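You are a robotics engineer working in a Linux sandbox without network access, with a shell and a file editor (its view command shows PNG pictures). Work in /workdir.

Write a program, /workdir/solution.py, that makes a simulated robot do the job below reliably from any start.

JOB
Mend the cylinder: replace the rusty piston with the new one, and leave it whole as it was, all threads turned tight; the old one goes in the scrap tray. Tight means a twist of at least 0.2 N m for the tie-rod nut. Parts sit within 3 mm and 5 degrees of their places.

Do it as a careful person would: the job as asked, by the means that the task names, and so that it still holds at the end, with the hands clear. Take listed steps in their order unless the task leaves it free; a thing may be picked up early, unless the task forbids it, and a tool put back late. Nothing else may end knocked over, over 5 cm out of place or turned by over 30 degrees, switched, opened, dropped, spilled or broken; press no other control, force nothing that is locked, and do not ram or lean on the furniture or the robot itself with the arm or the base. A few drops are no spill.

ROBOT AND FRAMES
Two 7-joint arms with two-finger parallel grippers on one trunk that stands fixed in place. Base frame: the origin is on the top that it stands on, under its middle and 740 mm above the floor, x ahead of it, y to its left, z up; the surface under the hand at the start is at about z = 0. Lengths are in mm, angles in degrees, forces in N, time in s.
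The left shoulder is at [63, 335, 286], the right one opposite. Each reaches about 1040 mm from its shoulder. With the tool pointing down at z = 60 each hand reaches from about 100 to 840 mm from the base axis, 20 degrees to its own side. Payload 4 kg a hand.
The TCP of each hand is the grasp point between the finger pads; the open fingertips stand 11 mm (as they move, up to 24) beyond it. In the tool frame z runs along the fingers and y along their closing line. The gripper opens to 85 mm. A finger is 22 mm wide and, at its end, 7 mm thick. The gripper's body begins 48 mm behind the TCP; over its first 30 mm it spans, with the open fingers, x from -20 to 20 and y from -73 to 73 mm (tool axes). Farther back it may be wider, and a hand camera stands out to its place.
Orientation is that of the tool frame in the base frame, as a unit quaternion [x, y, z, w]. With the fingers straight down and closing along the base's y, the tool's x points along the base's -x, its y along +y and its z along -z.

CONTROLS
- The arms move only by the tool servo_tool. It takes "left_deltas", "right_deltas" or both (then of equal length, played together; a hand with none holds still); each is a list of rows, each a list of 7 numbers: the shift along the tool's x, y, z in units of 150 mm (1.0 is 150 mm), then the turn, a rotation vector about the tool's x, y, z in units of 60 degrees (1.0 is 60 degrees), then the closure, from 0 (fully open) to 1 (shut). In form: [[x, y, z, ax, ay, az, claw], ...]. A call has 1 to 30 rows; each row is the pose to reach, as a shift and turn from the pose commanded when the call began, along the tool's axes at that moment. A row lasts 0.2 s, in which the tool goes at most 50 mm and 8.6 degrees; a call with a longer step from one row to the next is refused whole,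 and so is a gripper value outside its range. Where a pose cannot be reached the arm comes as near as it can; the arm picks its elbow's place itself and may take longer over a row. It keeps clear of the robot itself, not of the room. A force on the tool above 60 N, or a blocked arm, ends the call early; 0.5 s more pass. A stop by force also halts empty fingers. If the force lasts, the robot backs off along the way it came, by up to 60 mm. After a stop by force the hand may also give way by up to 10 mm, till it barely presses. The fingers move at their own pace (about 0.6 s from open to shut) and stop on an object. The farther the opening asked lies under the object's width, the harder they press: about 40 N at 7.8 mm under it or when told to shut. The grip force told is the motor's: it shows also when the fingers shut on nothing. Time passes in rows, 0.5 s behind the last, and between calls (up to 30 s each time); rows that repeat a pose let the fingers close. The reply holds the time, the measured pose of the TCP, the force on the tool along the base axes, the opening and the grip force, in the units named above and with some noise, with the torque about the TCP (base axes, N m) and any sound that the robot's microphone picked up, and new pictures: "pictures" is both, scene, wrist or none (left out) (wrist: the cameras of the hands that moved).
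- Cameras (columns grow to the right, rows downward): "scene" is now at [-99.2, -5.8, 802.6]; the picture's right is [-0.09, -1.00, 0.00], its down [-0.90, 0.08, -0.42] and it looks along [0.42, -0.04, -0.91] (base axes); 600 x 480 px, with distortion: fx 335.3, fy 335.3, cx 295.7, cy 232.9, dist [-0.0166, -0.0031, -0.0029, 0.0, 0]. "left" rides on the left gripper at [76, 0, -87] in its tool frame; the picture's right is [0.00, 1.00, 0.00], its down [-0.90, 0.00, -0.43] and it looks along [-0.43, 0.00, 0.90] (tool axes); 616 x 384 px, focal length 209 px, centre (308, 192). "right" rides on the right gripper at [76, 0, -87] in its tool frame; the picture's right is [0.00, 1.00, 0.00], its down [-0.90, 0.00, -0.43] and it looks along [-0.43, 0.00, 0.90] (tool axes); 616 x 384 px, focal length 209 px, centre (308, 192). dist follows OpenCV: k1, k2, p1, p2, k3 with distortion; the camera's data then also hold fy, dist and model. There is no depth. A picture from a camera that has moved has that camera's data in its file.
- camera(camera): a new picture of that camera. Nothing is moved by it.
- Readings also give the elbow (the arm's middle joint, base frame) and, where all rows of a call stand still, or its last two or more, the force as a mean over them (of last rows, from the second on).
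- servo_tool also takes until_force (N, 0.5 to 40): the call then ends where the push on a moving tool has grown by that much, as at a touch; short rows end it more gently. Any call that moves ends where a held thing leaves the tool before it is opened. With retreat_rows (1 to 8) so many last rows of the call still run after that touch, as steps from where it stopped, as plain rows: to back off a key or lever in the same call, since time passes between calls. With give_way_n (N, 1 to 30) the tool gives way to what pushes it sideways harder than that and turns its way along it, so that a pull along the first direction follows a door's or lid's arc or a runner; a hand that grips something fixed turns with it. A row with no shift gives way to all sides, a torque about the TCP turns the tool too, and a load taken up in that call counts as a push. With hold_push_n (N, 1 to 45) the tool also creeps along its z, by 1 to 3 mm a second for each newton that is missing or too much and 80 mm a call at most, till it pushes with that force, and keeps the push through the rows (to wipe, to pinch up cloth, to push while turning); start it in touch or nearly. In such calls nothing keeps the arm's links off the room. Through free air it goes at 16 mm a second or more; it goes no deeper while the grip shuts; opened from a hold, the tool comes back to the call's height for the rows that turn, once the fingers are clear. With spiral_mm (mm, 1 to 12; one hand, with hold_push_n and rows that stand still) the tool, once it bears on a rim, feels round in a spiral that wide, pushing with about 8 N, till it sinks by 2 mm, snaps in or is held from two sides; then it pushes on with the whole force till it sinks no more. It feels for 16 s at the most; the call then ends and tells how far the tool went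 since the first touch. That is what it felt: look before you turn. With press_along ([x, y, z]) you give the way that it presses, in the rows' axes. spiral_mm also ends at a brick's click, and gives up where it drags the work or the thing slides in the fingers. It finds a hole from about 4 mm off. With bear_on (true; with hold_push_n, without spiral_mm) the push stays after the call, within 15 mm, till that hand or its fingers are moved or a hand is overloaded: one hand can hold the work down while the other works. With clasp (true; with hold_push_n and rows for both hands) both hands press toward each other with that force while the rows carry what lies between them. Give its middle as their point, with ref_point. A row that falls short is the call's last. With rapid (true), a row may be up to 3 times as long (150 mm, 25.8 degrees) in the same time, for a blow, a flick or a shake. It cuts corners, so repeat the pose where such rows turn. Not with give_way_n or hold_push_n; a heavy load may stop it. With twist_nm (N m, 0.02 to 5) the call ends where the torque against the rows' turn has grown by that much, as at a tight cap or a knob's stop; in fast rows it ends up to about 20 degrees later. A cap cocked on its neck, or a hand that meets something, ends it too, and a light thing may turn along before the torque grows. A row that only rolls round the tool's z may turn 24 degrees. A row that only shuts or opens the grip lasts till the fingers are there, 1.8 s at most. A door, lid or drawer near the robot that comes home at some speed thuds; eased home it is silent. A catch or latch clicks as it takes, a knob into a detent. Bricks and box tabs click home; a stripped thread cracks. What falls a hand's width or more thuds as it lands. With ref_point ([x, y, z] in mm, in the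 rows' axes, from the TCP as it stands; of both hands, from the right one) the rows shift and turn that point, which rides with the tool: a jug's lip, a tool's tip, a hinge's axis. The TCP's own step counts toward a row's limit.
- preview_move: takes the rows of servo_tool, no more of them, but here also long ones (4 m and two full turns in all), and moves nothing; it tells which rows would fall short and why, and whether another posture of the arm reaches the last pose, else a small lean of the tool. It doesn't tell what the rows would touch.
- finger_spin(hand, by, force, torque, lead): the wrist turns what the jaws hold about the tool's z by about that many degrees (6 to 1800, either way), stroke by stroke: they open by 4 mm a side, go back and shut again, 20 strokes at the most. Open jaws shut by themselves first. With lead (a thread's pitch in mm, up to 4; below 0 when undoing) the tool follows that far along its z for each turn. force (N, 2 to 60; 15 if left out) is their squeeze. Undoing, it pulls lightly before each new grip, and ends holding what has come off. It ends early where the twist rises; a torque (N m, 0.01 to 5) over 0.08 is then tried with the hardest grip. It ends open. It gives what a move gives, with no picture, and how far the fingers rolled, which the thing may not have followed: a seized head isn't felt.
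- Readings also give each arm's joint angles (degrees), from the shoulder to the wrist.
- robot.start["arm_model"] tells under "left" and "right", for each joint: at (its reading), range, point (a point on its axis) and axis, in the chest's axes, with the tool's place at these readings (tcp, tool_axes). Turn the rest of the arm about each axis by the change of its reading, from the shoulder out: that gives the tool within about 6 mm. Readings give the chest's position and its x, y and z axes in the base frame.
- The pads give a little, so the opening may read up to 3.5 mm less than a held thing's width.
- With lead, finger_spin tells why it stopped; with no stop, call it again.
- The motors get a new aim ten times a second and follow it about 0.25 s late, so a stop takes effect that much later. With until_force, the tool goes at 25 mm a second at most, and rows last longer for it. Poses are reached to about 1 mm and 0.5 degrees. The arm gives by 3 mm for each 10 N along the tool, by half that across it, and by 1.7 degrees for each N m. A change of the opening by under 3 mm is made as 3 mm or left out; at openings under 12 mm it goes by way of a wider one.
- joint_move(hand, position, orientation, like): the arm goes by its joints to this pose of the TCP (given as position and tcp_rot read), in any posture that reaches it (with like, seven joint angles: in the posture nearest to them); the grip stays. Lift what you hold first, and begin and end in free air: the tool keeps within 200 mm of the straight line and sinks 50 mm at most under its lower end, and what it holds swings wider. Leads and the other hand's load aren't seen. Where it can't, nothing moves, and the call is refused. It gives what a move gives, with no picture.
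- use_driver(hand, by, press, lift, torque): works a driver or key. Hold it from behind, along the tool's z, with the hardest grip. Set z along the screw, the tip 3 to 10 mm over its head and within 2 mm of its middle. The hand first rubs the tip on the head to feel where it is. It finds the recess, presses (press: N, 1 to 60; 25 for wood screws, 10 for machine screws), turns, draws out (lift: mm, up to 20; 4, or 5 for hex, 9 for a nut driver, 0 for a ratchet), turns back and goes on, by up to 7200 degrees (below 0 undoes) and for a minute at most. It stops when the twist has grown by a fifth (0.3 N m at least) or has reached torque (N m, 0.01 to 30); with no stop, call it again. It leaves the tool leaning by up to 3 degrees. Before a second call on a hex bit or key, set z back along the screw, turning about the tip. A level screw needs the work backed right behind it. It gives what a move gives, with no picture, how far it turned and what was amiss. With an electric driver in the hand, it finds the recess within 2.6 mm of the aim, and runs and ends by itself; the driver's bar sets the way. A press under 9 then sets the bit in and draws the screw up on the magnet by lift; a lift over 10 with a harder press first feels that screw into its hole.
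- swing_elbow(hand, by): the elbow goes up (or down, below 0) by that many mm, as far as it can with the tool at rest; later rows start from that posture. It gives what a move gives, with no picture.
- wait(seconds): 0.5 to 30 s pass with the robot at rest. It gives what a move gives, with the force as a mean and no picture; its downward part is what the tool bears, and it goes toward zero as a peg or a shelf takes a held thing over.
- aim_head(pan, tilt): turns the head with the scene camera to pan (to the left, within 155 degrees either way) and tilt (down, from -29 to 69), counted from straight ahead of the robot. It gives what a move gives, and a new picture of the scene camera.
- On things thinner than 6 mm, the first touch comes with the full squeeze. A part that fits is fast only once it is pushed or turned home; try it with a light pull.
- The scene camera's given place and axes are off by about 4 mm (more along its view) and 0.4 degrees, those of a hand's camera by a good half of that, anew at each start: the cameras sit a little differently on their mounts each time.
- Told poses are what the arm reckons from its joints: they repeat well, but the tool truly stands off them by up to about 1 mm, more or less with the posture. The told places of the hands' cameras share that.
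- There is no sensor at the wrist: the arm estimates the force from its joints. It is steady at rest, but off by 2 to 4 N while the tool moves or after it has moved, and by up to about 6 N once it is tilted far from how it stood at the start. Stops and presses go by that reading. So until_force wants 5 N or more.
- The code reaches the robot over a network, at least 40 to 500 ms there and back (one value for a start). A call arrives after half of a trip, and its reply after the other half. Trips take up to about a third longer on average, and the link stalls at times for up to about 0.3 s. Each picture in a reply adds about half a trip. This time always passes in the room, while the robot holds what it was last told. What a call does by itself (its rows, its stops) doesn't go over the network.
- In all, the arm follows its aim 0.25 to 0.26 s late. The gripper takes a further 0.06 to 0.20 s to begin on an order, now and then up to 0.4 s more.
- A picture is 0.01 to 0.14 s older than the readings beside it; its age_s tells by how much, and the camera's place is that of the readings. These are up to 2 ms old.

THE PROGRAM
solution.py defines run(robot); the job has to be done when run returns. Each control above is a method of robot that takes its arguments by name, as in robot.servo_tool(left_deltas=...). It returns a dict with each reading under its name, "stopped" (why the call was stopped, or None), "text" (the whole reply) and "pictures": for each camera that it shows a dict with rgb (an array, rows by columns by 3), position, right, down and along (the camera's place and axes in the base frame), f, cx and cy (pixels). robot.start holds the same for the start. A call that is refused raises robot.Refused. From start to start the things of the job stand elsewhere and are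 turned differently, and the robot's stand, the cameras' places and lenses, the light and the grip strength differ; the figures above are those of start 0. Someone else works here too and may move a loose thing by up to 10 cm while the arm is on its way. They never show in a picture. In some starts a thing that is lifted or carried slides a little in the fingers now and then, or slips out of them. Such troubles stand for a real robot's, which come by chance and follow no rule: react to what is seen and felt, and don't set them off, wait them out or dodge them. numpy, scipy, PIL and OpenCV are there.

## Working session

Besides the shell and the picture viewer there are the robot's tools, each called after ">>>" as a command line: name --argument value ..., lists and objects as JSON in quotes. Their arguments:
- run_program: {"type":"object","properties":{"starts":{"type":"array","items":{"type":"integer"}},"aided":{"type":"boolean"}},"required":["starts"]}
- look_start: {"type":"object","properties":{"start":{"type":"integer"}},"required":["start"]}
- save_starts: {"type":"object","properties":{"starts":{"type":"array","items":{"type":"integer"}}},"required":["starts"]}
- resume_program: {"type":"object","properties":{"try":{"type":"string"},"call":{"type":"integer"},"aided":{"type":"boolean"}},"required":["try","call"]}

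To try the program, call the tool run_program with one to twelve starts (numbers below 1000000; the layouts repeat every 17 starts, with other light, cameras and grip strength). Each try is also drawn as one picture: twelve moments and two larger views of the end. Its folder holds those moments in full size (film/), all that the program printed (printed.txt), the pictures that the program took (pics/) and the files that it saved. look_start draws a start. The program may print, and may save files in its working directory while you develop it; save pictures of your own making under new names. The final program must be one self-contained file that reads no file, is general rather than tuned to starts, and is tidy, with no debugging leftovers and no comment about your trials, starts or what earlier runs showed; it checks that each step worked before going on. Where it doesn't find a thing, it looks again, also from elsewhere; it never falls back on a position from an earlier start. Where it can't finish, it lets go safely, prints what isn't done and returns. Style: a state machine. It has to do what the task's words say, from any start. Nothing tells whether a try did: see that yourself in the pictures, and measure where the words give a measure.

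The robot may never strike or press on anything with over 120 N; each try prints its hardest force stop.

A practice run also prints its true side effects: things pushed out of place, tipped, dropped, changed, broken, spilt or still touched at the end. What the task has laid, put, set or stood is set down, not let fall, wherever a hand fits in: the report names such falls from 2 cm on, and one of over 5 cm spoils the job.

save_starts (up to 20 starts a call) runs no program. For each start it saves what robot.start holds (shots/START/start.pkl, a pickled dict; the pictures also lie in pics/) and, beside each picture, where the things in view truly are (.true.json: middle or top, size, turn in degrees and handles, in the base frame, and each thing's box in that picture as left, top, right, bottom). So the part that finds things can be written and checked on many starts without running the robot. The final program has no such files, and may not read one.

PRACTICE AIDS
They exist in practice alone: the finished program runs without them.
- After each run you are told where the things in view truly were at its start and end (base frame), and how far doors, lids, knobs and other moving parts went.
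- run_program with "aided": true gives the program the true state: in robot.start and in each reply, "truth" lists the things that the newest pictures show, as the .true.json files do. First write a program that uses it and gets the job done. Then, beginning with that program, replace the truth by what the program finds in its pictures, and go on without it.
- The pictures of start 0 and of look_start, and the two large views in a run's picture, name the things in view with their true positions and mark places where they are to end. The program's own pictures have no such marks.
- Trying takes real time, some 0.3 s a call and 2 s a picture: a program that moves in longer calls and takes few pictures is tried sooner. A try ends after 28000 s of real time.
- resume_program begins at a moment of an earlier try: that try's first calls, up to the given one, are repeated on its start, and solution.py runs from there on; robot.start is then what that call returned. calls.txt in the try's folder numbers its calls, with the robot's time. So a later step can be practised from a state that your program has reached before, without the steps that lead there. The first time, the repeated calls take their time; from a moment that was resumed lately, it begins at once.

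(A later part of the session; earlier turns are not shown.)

View /tmp/m0.png

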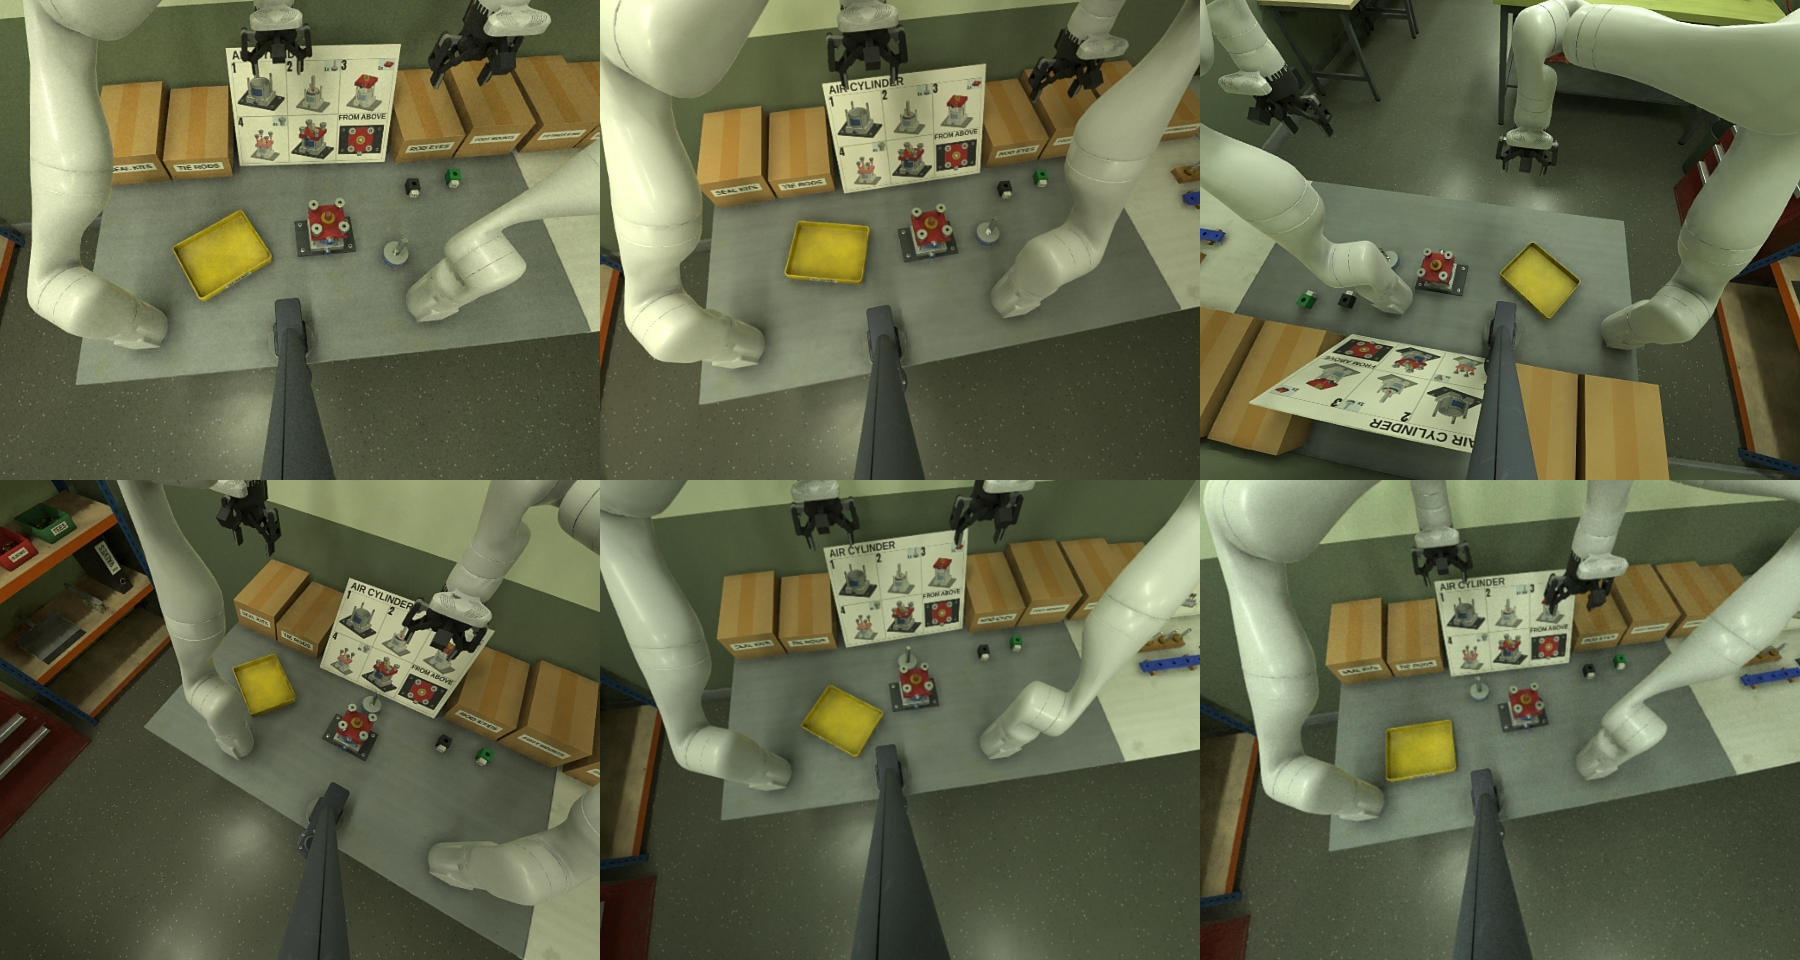

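View /tmp/m1.png

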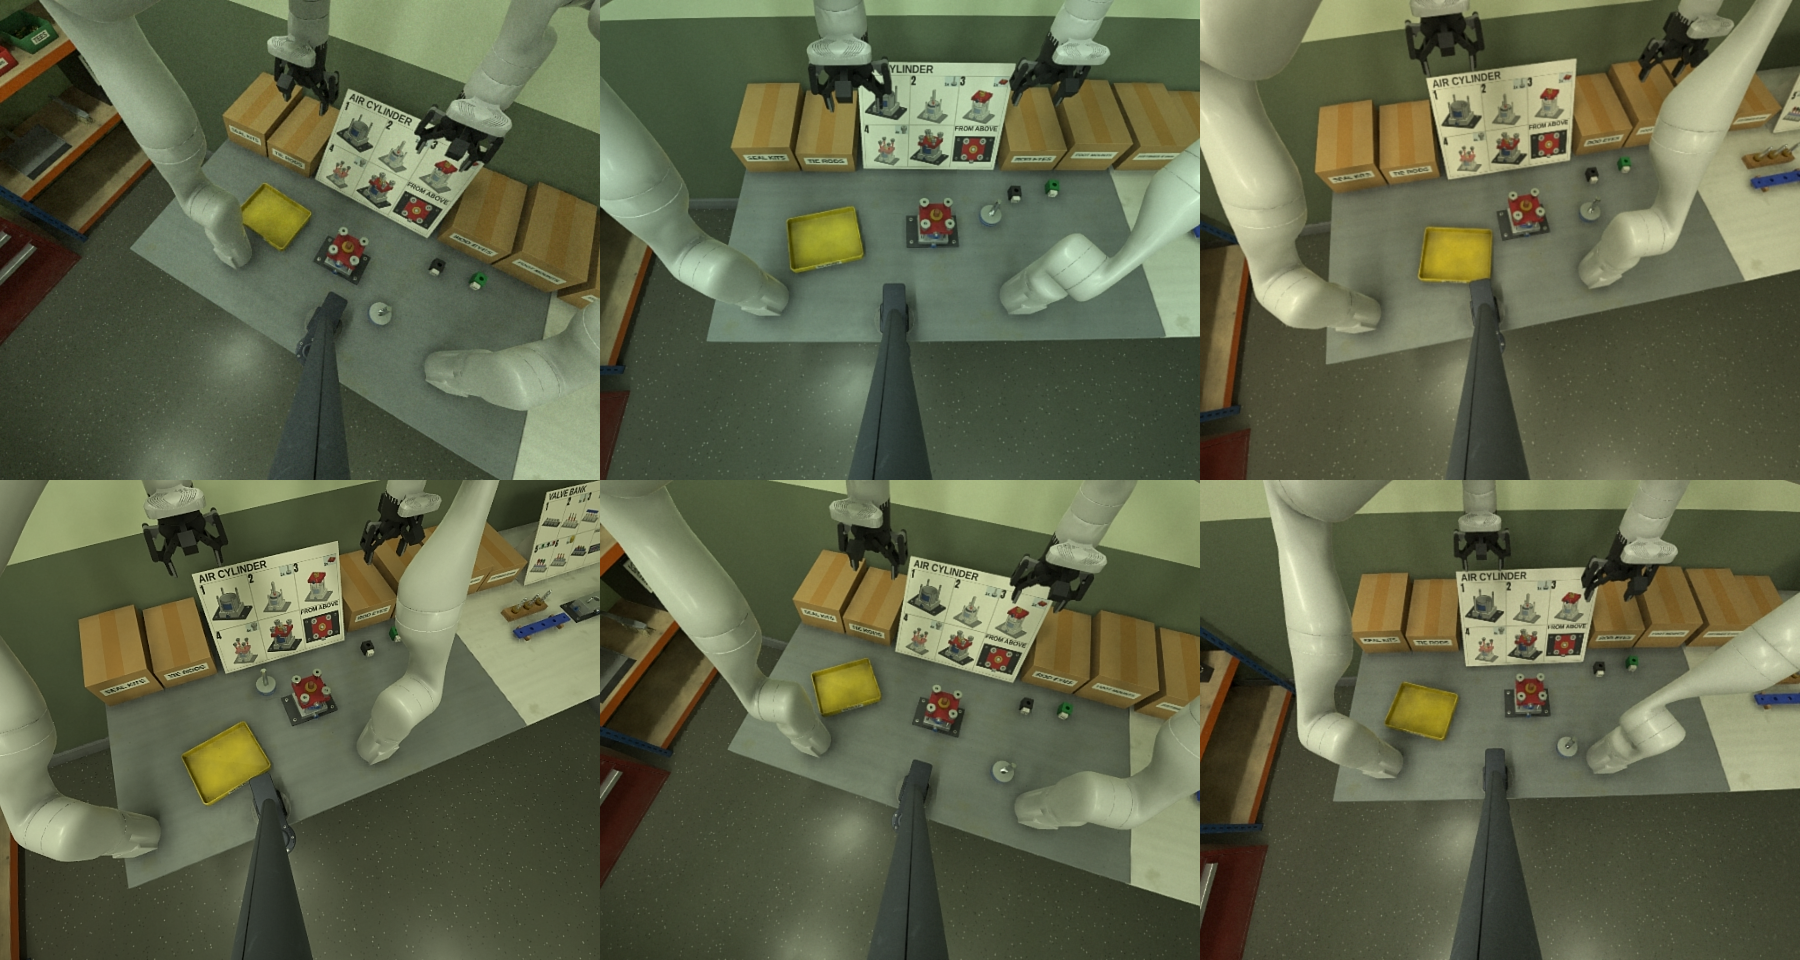

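View /tmp/m2.png

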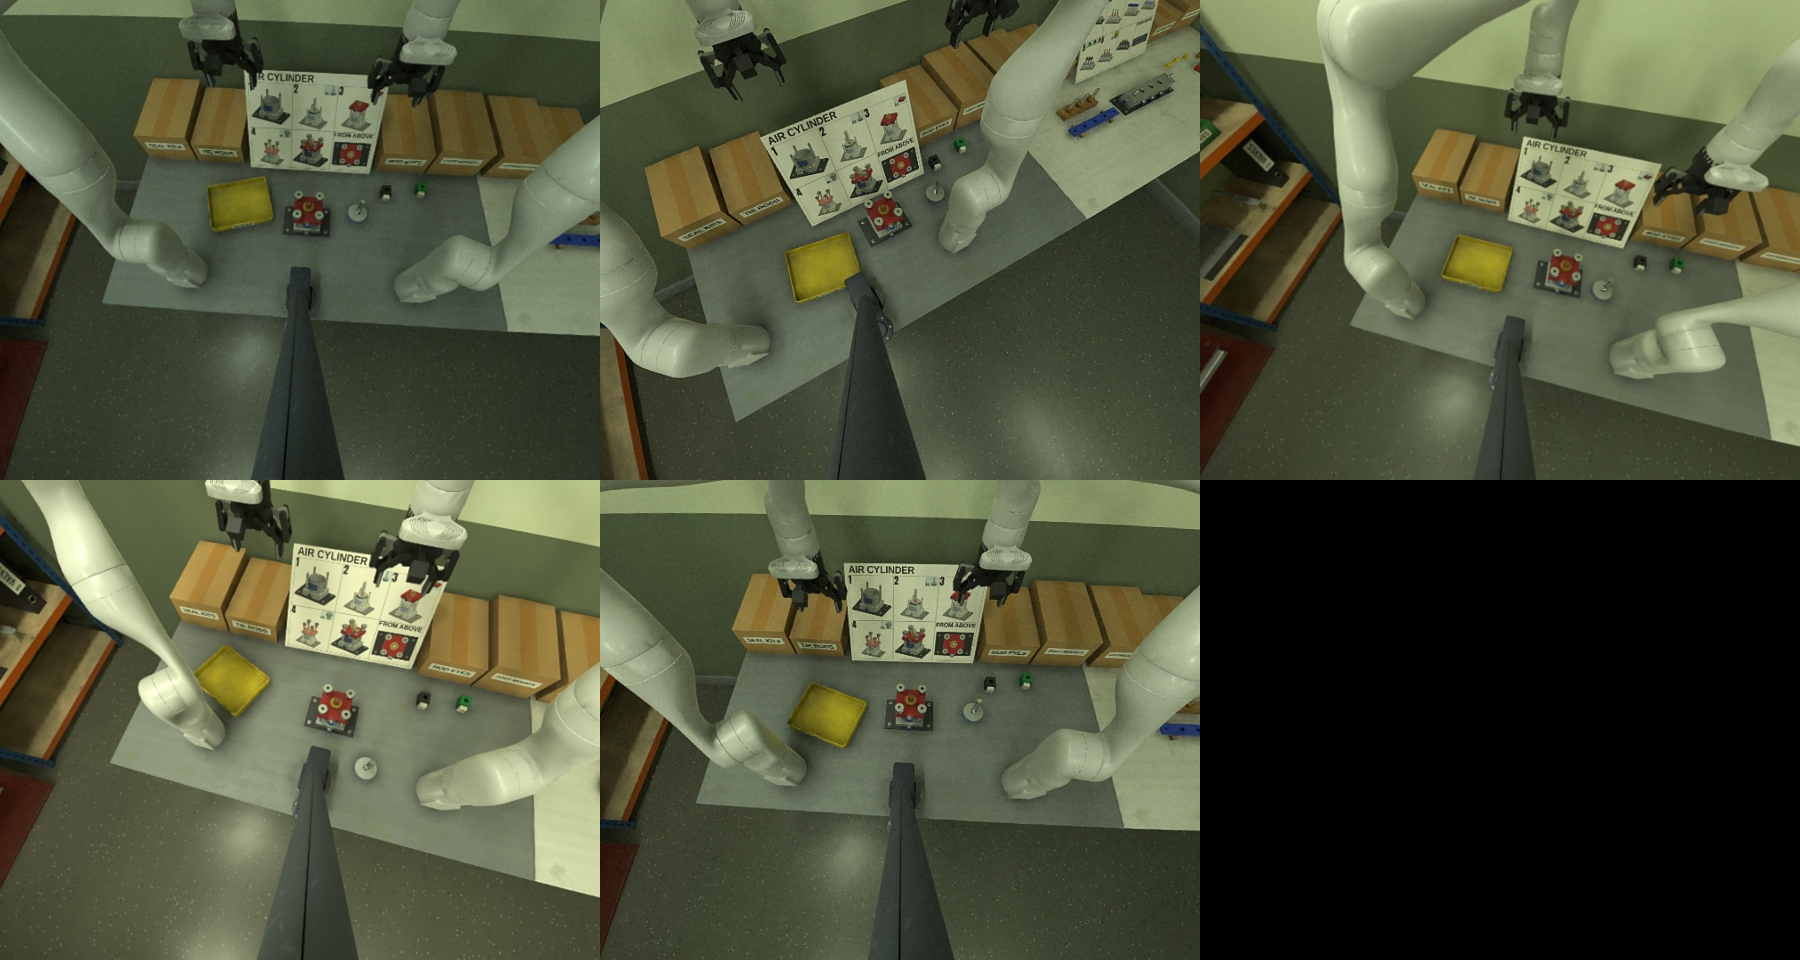

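```bash
mkdir -p /workdir/dev; cd /workdir; cat > dev/lib0.py <<'EOF'
import numpy as np, pickle, os
from scipy.spatial.transform import Rotation as Rot
from PIL import Image

def down(yaw):
    return Rot.from_euler('z', yaw, degrees=True).as_matrix() @ np.diag([-1., 1., -1.])

class Arm:
    def __init__(s, robot, name):
        s.robot, s.name = robot, name
        s.take(robot.start); s.claw = 0.
    def take(s, r):
        s.r = r
        s.p = np.array(r[s.name+'_position'], float)
        s.R = Rot.from_quat(r[s.name+'_tcp_rot']).as_matrix()
    def rows(s, p, R, claw, step=35., turn=8.):
        d = s.R.T @ (np.array(p, float) - s.p)
        rv = Rot.from_matrix(s.R.T @ R).as_rotvec(degrees=True)
        n = int(max(1, np.ceil(np.linalg.norm(d)/step), np.ceil(np.linalg.norm(rv)/turn)))
        return [[*map(float, d*k/n/150), *map(float, rv*k/n/60), float(claw)] for k in range(1, n+1)]
    def move(s, p, R=None, claw=None, step=35., turn=8., hold=0, **kw):
        R = s.R if R is None else R
        if claw is not None: s.claw = claw
        while True:
            rows = s.rows(p, R, s.claw, step, turn)
            if len(rows)+hold <= 30: break
            s.take(s.robot.servo_tool(**{s.name+'_deltas': rows[:25]}))
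        rows += [rows[-1]]*hold
        r = s.robot.servo_tool(**{s.name+'_deltas': rows}, **kw)
        s.take(r)
        e = Rot.from_matrix(s.R.T @ R).as_rotvec(degrees=True)
        print('move', np.round(p,1), '->', s.p, 'rot err', np.round(e,2), 'F', r[s.name+'_ft_force'], 'M', r[s.name+'_moment'], 'w', r[s.name+'_grip_width'], r[s.name+'_grip_force'], 'q', r[s.name+'_joint angles'], r['stopped'], 't', r['time_s'])
        return r
EOF
cat dev/lib0.py > solution.py; cat >> solution.py <<'EOF'

def run(robot):
    print(os.getcwd(), os.listdir('.'))
    a = Arm(robot, 'right')
    C = np.array([254., -111, 0])
    r = a.move([260, -250, 330], down(0)); print(r['text']); print(r.keys())
    r = a.move(C+[0,0,250], down(0), pictures='both'); print(r['text'])
    a.move(C+[0,0,170], down(0), pictures='wrist')
    a.move(C+[0,0,170], down(45), pictures='wrist')
    a.move(C+[0,0,170], down(90), pictures='wrist')
    a.move(C+[0,0,170], down(0))
    a.move(C+[0,0,170], down(-90), pictures='wrist')
    a.move(C+[0,0,170], down(-180), pictures='wrist')
    a.move(C+[0,0,170], down(-90))
    a.move(C+[0,0,250], down(0))
    # leaflet
    Rt = Rot.from_euler('y', -20, degrees=True).as_matrix() @ down(0)
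    a.move([400,-111,220], Rt, pictures='wrist')
    a.move([430,-200,140], Rt, pictures='wrist')
    a.move([430,-111,140], Rt, pictures='wrist')
    a.move([430,-20,140], Rt, pictures='wrist')
    a.move([430,-111,220], Rt, pictures='wrist')
    a.move([254,-280,220], down(0), pictures='wrist')
    a.move([184,-280,135], down(0), pictures='wrist')
    a.move([184,-280,135], down(90), pictures='wrist')
EOF
```

```text
(no output)
```

>>> run_program --starts '[0]' --aided true

```text
start 0: the program ran to its end; ended at 46 s after 18 calls; force stops 0; side effects: none; picture: runs/002_start0/film.png
truly, at the start (base frame, mm): new piston middle [184.0, -280.0, 50.0], turned 142.0 degrees; cylinder head middle [247.0, -111.0, 92.0], turned -90.0 degrees; tie-rod nut middle [223.0, -80.0, 108.0], turned -90.0 degrees; tie-rod nut middle [223.0, -142.0, 108.0], turned -90.0 degrees; tie-rod nut middle [285.0, -80.0, 108.0], turned -90.0 degrees; tie-rod nut middle [285.0, -142.0, 108.0], turned -90.0 degrees; rusty piston middle [254.0, -111.0, 80.0], turned -90.0 degrees; scrap tray top [224.0, 152.0, 4.0], turned -62.0 degrees; cylinder leaflet middle [582.0, -111.0, 133.0], turned -93.0 degrees; black solenoid middle [369.0, -371.0, 16.0], turned -93.0 degrees; stock carton middle [599.0, 206.0, 45.0], turned -91.0 degrees; green solenoid middle [389.0, -491.0, 16.0], turned -99.0 degrees; stock carton middle [599.0, -428.0, 50.0], turned -89.0 degrees; stock carton middle [599.0, -608.0, 65.0], turned -90.0 degrees
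truly, at the end (base frame, mm): new piston middle [184.0, -280.0, 50.0], turned 142.0 degrees; cylinder head middle [247.0, -111.0, 92.0], turned -90.0 degrees; tie-rod nut middle [223.0, -80.0, 108.0], turned -90.0 degrees; tie-rod nut middle [223.0, -142.0, 108.0], turned -90.0 degrees; tie-rod nut middle [285.0, -80.0, 108.0], turned -90.0 degrees; tie-rod nut middle [285.0, -142.0, 108.0], turned -90.0 degrees; rusty piston middle [254.0, -111.0, 80.0], turned -90.0 degrees; scrap tray top [224.0, 152.0, 4.0], turned -62.0 degrees; cylinder leaflet middle [582.0, -111.0, 133.0], turned -93.0 degrees; black solenoid middle [369.0, -371.0, 16.0], turned -93.0 degrees; green solenoid middle [389.0, -491.0, 16.0], turned -99.0 degrees; stock carton middle [599.0, 206.0, 45.0], turned -91.0 degrees; stock carton middle [599.0, -428.0, 50.0], turned -89.0 degrees
5, 123.8, 39.6, 58.1, 175.3] None t 10.8
move [ 254. -111.  170.] -> [ 253.6 -110.6  170.5] rot err [-0.23  0.23  0.11] F [-0.7, 0.2, -1.0] M [-0.15, -0.26, 0.12] w 85.2 0.0 q [-1.1, 19.5, -61.6, 123.8, 23.2, 49.2, 105.3] None t 14.4
move [ 254. -111.  170.] -> [ 254.6 -111.2  170. ] rot err [-0.16 -0.16 -0.  ] F [-2.7, -0.3, -1.6] M [-0.17, -0.38, 0.06] w 85.2 0.0 q [14.9, 13.0, -38.5, 124.3, 10.8, 46.0, 29.8] None t 17.6
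move [ 254. -111.  170.] -> [ 253.7 -111.2  169.7] rot err [-0.23 -0.   -0.  ] F [-0.6, 0.1, -1.4] M [-0.09, -0.06, 0.24] w 85.2 0.1 q [29.8, 10.6, -21.0, 124.9, 5.2, 45.2, -54.1] None t 21.0
move [ 254. -111.  170.] -> [ 253.9 -111.   170.1] rot err [ 0.32  0.16 -0.  ] F [0.0, 1.8, -1.0] M [-0.13, -0.14, 0.13] w 85.2 0.2 q [16.6, 12.7, -37.3, 124.3, 11.1, 46.0, 29.0] None t 24.4
move [ 254. -111.  250.] -> [ 254.3 -110.5  250.5] rot err [ 0.   -0.46  0.11] F [0.0, 2.4, -1.4] M [-0.34, -0.13, 0.01] w 85.2 0.0 q [-5.5, 6.4, -57.5, 114.2, 5.7, 62.7, 125.5] None t 27.7
move [ 400 -111  220] -> [ 399.9 -111.6  220.2] rot err [-0.23 -0.08  0.04] F [1.3, 1.9, 1.2] M [-0.41, 0.11, 0.02] w 85.2 0.0 q [4.3, 14.7, -46.5, 116.3, 37.0, 45.8, 106.9] None t 29.7
move [ 430 -200  140] -> [ 431.6 -199.6  140.3] rot err [-0.02  0.04 -0.11] F [0.2, 1.2, 1.1] M [-0.37, -0.09, 0.1] w 85.2 0.1 q [-2.2, 20.1, -35.1, 128.4, 53.5, 26.6, 103.4] None t 32.3
move [ 430 -111  140] -> [ 429.6 -111.8  140.1] rot err [-0.02  0.04 -0.11] F [1.3, -0.6, -0.7] M [-0.02, -0.27, 0.15] w 85.2 0.1 q [12.9, 25.2, -35.0, 120.5, 54.0, 35.3, 92.0] None t 34.6
move [430 -20 140] -> [429.  -19.4 140.2] rot err [-0.25  0.04 -0.07] F [-0.1, 1.3, -0.6] M [-0.07, -0.29, -0.02] w 85.2 0.1 q [25.2, 32.2, -35.2, 108.7, 52.9, 44.7, 86.7] None t 36.2
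move [ 430 -111  220] -> [ 430.4 -110.9  218.8] rot err [0.19 0.15 0.43] F [0.7, 1.0, 0.8] M [-0.17, -0.2, 0.03] w 85.2 0.1 q [4.0, 17.6, -44.3, 113.1, 38.2, 45.7, 109.8] None t 38.8
move [ 254 -280  220] -> [ 254.3 -280.1  219.6] rot err [ 0.11  0.11 -0.23] F [-1.5, 1.7, 1.9] M [-0.27, -0.13, 0.01] w 85.2 0.0 q [-21.9, -9.3, -30.0, 131.1, -5.6, 57.0, 175.2] None t 42.1
move [ 184 -280  135] -> [ 206.5 -280.2  164. ] rot err [ 0.11  0.11 -0.23] F [-0.7, -0.1, 0.2] M [-0.11, -0.14, 0.09] w 85.2 0.1 q [-19.8, -9.3, -31.7, 144.3, -7.1, 43.8, 173.4] None t 43.7
move [ 184 -280  135] -> [ 205.2 -279.4  161.3] rot err [  0.35  -0.18 -78.52] F [0.2, 0.6, -1.3] M [-0.21, -0.05, 0.06] w 85.2 0.2 q [7.0, -7.7, -9.8, 145.0, -2.2, 42.8, 176.5] None t 46.1
```

```bash
cd /workdir; ls -R runs | head -80; cat runs/002_start0/printed.txt | head -60; cat runs/002_start0/calls.txt | cut -c1-250 | head
```

```text
runs:
002_start0

runs/002_start0:
calls.txt
film
film.png
pics
printed.txt
solution.py

runs/002_start0/film:
00_0s.png
01_4s.png
02_4s.png
03_11s.png
04_18s.png
05_24s.png
06_24s.png
07_30s.png
08_36s.png
09_42s.png
10_42s.png
11_46s.png

runs/002_start0/pics:
000_left.json
000_left.png
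000_right.json
000_right.png
000_scene.json
000_scene.png
002_right.json
002_right.png
002_scene.json
002_scene.png
003_right.json
003_right.png
004_right.json
004_right.png
005_right.json
005_right.png
008_right.json
008_right.png
010_right.json
010_right.png
014_right.json
014_right.png
016_right.json
016_right.png
017_right.json
017_right.png
018_right.json
018_right.png
020_right.json
020_right.png
021_right.json
021_right.png
023_right.json
023_right.png
024_right.json
024_right.png
/workdir/runs/002_start0 ['.link', 'solution.py', 'printed.txt', 'pics']
move [ 260 -250  330] -> [ 259.3 -250.4  330.6] rot err [-0.11  0.11 -0.11] F [0.5, 0.6, -0.4] M [-0.01, -0.03, -0.11] w 85.2 0.0 q [98.0, -27.4, 45.8, 114.4, 19.5, 85.8, 122.8] None t 2.1
time_s: 2.1
left_position: [542.9, -23.0, 281.2]
left_tcp_rot: [0.0, 1.0, 0.0, -0.001]
left_ft_force: [0.1, 0.0, 0.0]
left_moment: [0.0, 0.01, 0.0]
left_grip_width: 85.2
left_grip_force: 0.0
left_joint angles: [31.4, 43.2, -12.1, 48.2, 8.2, 89.3, 139.6]
left_elbow: [308.0, 185.0, 594.0]
right_position: [259.3, -250.4, 330.6]
right_tcp_rot: [0.001, 1.0, -0.001, 0.001]
right_ft_force: [0.5, 0.6, -0.4]
right_moment: [-0.01, -0.03, -0.11]
right_grip_width: 85.2
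right_grip_force: 0.0
right_joint angles: [98.0, -27.4, 45.8, 114.4, 19.5, 85.8, 122.8]
right_elbow: [92.9, -517.0, 662.0]
right joints allow a turn about the tool's z of: [340.0, -110.0]
chest position: [0.1, 0.2, 285.7]
chest axes: [[1.0, 0.0, 0.0], [0.0, 1.0, 0.0], [0.0, 0.0, 1.0]]
head pan, tilt: [-5.4, 65.1]
dict_keys(['stopped', 'text', 'time_s', 'left_position', 'left_tcp_rot', 'left_ft_force', 'left_moment', 'left_grip_width', 'left_grip_force', 'left_joint angles', 'left_elbow', 'right_position', 'right_tcp_rot', 'right_ft_force', 'right_moment', 'right_grip_width', 'right_grip_force', 'right_joint angles', 'right_elbow', "right joints allow a turn about the tool's z of", 'chest position', 'chest axes', 'head pan, tilt', 'truth', 'pictures'])
move [ 254. -111.  250.] -> [ 254.2 -110.7  249.5] rot err [-0.46  0.11 -0.11] F [1.0, -0.5, 1.0] M [0.14, 0.0, 0.17] w 85.2 0.2 q [108.2, 1.6, 62.3, 117.1, -1.3, 62.3, 134.5] None t 3.9
time_s: 3.9
left_position: [542.9, -23.1, 281.3]
left_tcp_rot: [0.0, 1.0, 0.0, 0.0]
left_ft_force: [0.0, 0.0, 0.0]
left_moment: [0.01, 0.0, 0.0]
left_grip_width: 85.2
left_grip_force: 0.0
left_joint angles: [31.4, 43.2, -12.1, 48.1, 8.2, 89.4, 139.6]
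left_elbow: [308.0, 185.0, 594.0]
right_position: [254.2, -110.7, 249.5]
right_tcp_rot: [0.001, 1.0, -0.004, 0.001]
right_ft_force: [1.0, -0.5, 1.0]
right_moment: [0.14, 0.0, 0.17]
right_grip_width: 85.2
right_grip_force: 0.2
right_joint angles: [108.2, 1.6, 62.3, 117.1, -1.3, 62.3, 134.5]
right_elbow: [63.0, -310.9, 706.2]
right joints allow a turn about the tool's z of: [360.0, -40.0]
chest position: [0.1, 0.2, 285.7]
chest axes: [[1.0, 0.0, 0.0], [0.0, 1.0, 0.0], [0.0, 0.0, 1.0]]
head pan, tilt: [-5.4, 65.1]
move [ 254. -111.  170.] -> [ 253.4 -111.2  170.9] rot err [ 0.34 -0.23  0.34] F [-0.3, 0.5, 0.1] M [-0.08, -0.15, 0.16] w 85.2 0.1 q [99.7, 14.0, 62.2, 126.8, -17.2, 47.9, 153.8] None t 5.7
move [ 254. -111.  170.] -> [ 254.7 -110.4  169.6] rot err [0.06 0.15 0.03] F [-0.9, 2.3, 0.1] M [-0.36, -0.05, 0.22] w 85.2 0.1 q [42.8, 9.7, -5.9, 125.2, 1.2, 45.0, 175.4] None t 8.3
move [ 254. -111.  170.] -> [ 253.2 -110.7  169.6] rot err [ 0.24  0.24 -0.32] F [-0.3, 1.1, 0.2] M [-0.27, -0.08, 0.27] w 85.2 0.1 q [-10.1, 33.4, -82.5, 123.8, 39.6, 58.1, 175.3] None t 10.8
move [ 254. -111.  170.] -> [ 253.6 -110.6  170.5] rot err [-0.23  0.23  0.11] F [-0.7, 0.2, -1.0] M [-0.15, -0.26, 0.12] w 85.2 0.0 q [-1.1, 19.5, -61.6, 123.8, 23.2, 49.2, 105.3] None t 14.4
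move [ 254. -111.  170.] -> [ 254.6 -111.2  170. ] rot err [-0.16 -0.16 -0.  ] F [-2.7, -0.3, -1.6] M [-0.17, -0.38, 0.06] w 85.2 0.0 q [14.9, 13.0, -38.5, 124.3, 10.8, 46.0, 29.8] None t 17.6
move [ 254. -111.  170.] -> [ 253.7 -111.2  169.7] rot err [-0.23 -0.   -0.  ] F [-0.6, 0.1, -1.4] M [-0.09, -0.06, 0.24] w 85.2 0.1 q [29.8, 10.6, -21.0, 124.9, 5.2, 45.2, -54.1] None t 21.0
move [ 254. -111.  170.] -> [ 253.9 -111.   170.1] rot err [ 0.32  0.16 -0.  ] F [0.0, 1.8, -1.0] M [-0.13, -0.14, 0.13] w 85.2 0.2 q [16.6, 12.7, -37.3, 124.3, 11.1, 46.0, 29.0] None t 24.4
move [ 254. -111.  250.] -> [ 254.3 -110.5  250.5] rot err [ 0.   -0.46  0.11] F [0.0, 2.4, -1.4] M [-0.34, -0.13, 0.01] w 85.2 0.0 q [-5.5, 6.4, -57.5, 114.2, 5.7, 62.7, 125.5] None t 27.7
move [ 400 -111  220] -> [ 399.9 -111.6  220.2] rot err [-0.23 -0.08  0.04] F [1.3, 1.9, 1.2] M [-0.41, 0.11, 0.02] w 85.2 0.0 q [4.3, 14.7, -46.5, 116.3, 37.0, 45.8, 106.9] None t 29.7
move [ 430 -200  140] -> [ 431.6 -199.6  140.3] rot err [-0.02  0.04 -0.11] F [0.2, 1.2, 1.1] M [-0.37, -0.09, 0.1] w 85.2 0.1 q [-2.2, 20.1, -35.1, 128.4, 53.5, 26.6, 103.4] None t 32.3
move [ 430 -111  140] -> [ 429.6 -111.8  140.1] rot err [-0.02  0.04 -0.11] F [1.3, -0.6, -0.7] M [-0.02, -0.27, 0.15] w 85.2 0.1 q [12.9, 25.2, -35.0, 120.5, 54.0, 35.3, 92.0] None t 34.6
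move [430 -20 140] -> [429.  -19.4 140.2] rot err [-0.25  0.04 -0.07] F [-0.1, 1.3, -0.6] M [-0.07, -0.29, -0.02] w 85.2 0.1 q [25.2, 32.2, -35.2, 108.7, 52.9, 44.7, 86.7] None t 36.2
move [ 430 -111  220] -> [ 430.4 -110.9  218.8] rot err [0.19 0.15 0.43] F [0.7, 1.0, 0.8] M [-0.17, -0.2, 0.03] w 85.2 0.1 q [4.0, 17.6, -44.3, 113.1, 38.2, 45.7, 109.8] None t 38.8
move [ 254 -280  220] -> [ 254.3 -280.1  219.6] rot err [ 0.11  0.11 -0.23] F [-1.5, 1.7, 1.9] M [-0.27, -0.13, 0.01] w 85.2 0.0 q [-21.9, -9.3, -30.0, 131.1, -5.6, 57.0, 175.2] None t 42.1
1 2.1 s servo_tool
2 3.9 s servo_tool
3 5.7 s servo_tool
4 8.3 s servo_tool
5 10.8 s servo_tool
6 14.4 s servo_tool
7 17.6 s servo_tool
8 21.0 s servo_tool
9 24.4 s servo_tool
10 27.7 s servo_tool
```

View /workdir/runs/002_start0/film.png

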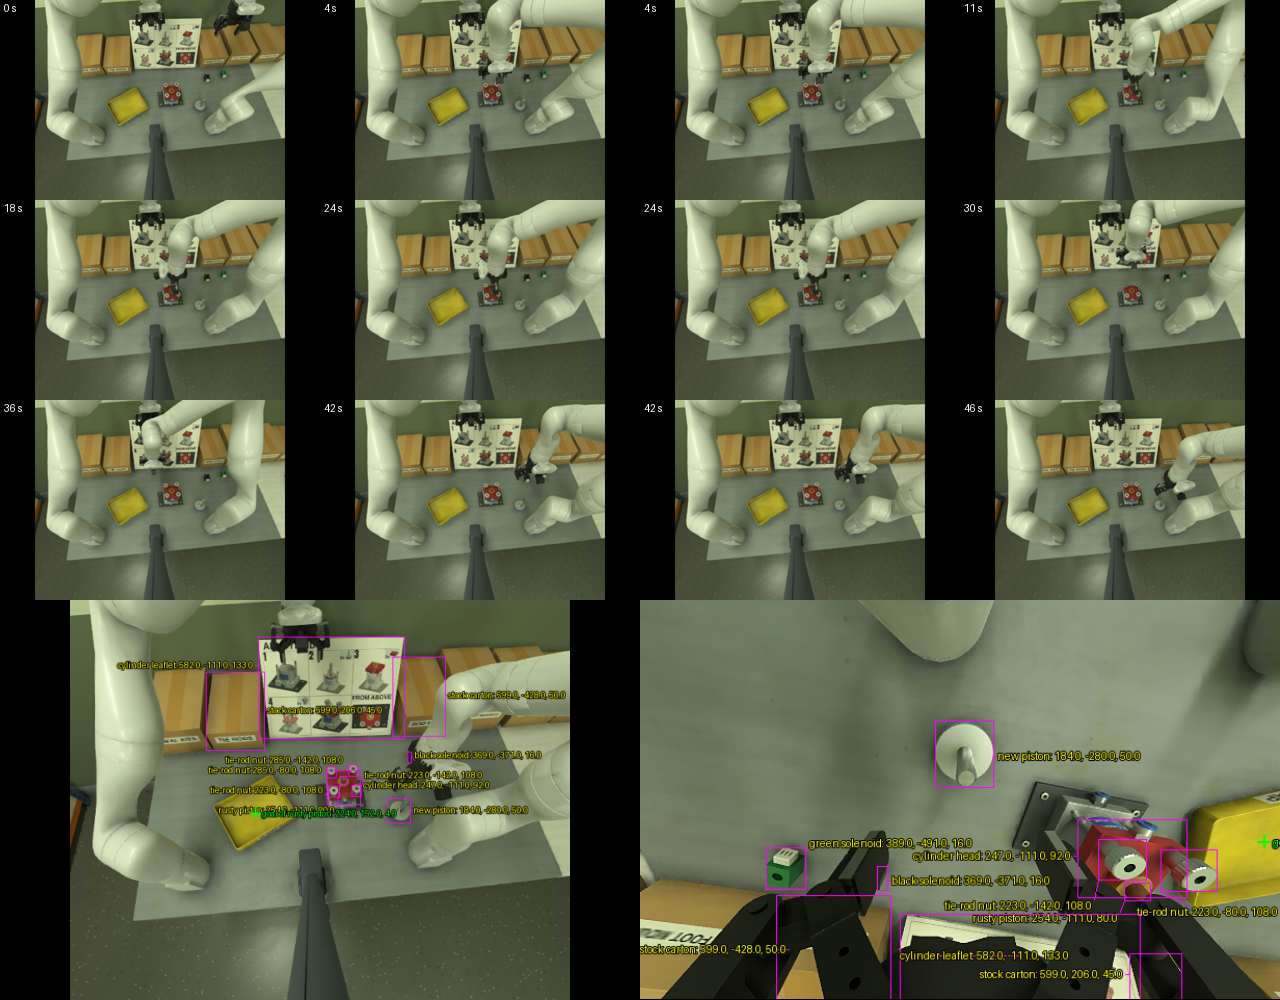

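```bash
cd /workdir; cat > dev/mont.py <<'EOF'
import sys
from PIL import Image, ImageDraw
def mont(files, out, cols=2, scale=1.5, crop=None):
    ims=[]
    for f in files:
        im=Image.open(f).convert('RGB')
        if crop: im=im.crop(crop)
        im=im.resize((int(im.width*scale),int(im.height*scale)),Image.BICUBIC)
        ImageDraw.Draw(im).text((3,3),'/'.join(f.split('/')[-3:]),fill=(255,0,255))
        ims.append(im)
    w=max(i.width for i in ims);h=max(i.height for i in ims)
    W=Image.new('RGB',(w*cols,h*((len(ims)+cols-1)//cols)))
    for i,im in enumerate(ims): W.paste(im,((i%cols)*w,(i//cols)*h))
    W.save(out)
if __name__=='__main__':
    out,cols,scale,crop=sys.argv[1:5]
    mont(sys.argv[5:],out,int(cols),float(scale),None if crop=='-' else tuple(map(int,crop.split(','))))
EOF
P=runs/002_start0/pics; python3 dev/mont.py /tmp/a.png 2 1.5 - $P/002_right.png $P/003_right.png $P/004_right.png $P/005_right.png $P/008_right.png $P/010_right.png; python3 dev/mont.py /tmp/b.png 2 1.5 - $P/014_right.png $P/016_right.png $P/017_right.png $P/018_right.png $P/020_right.png $P/023_right.png
```

```text
(no output)
```

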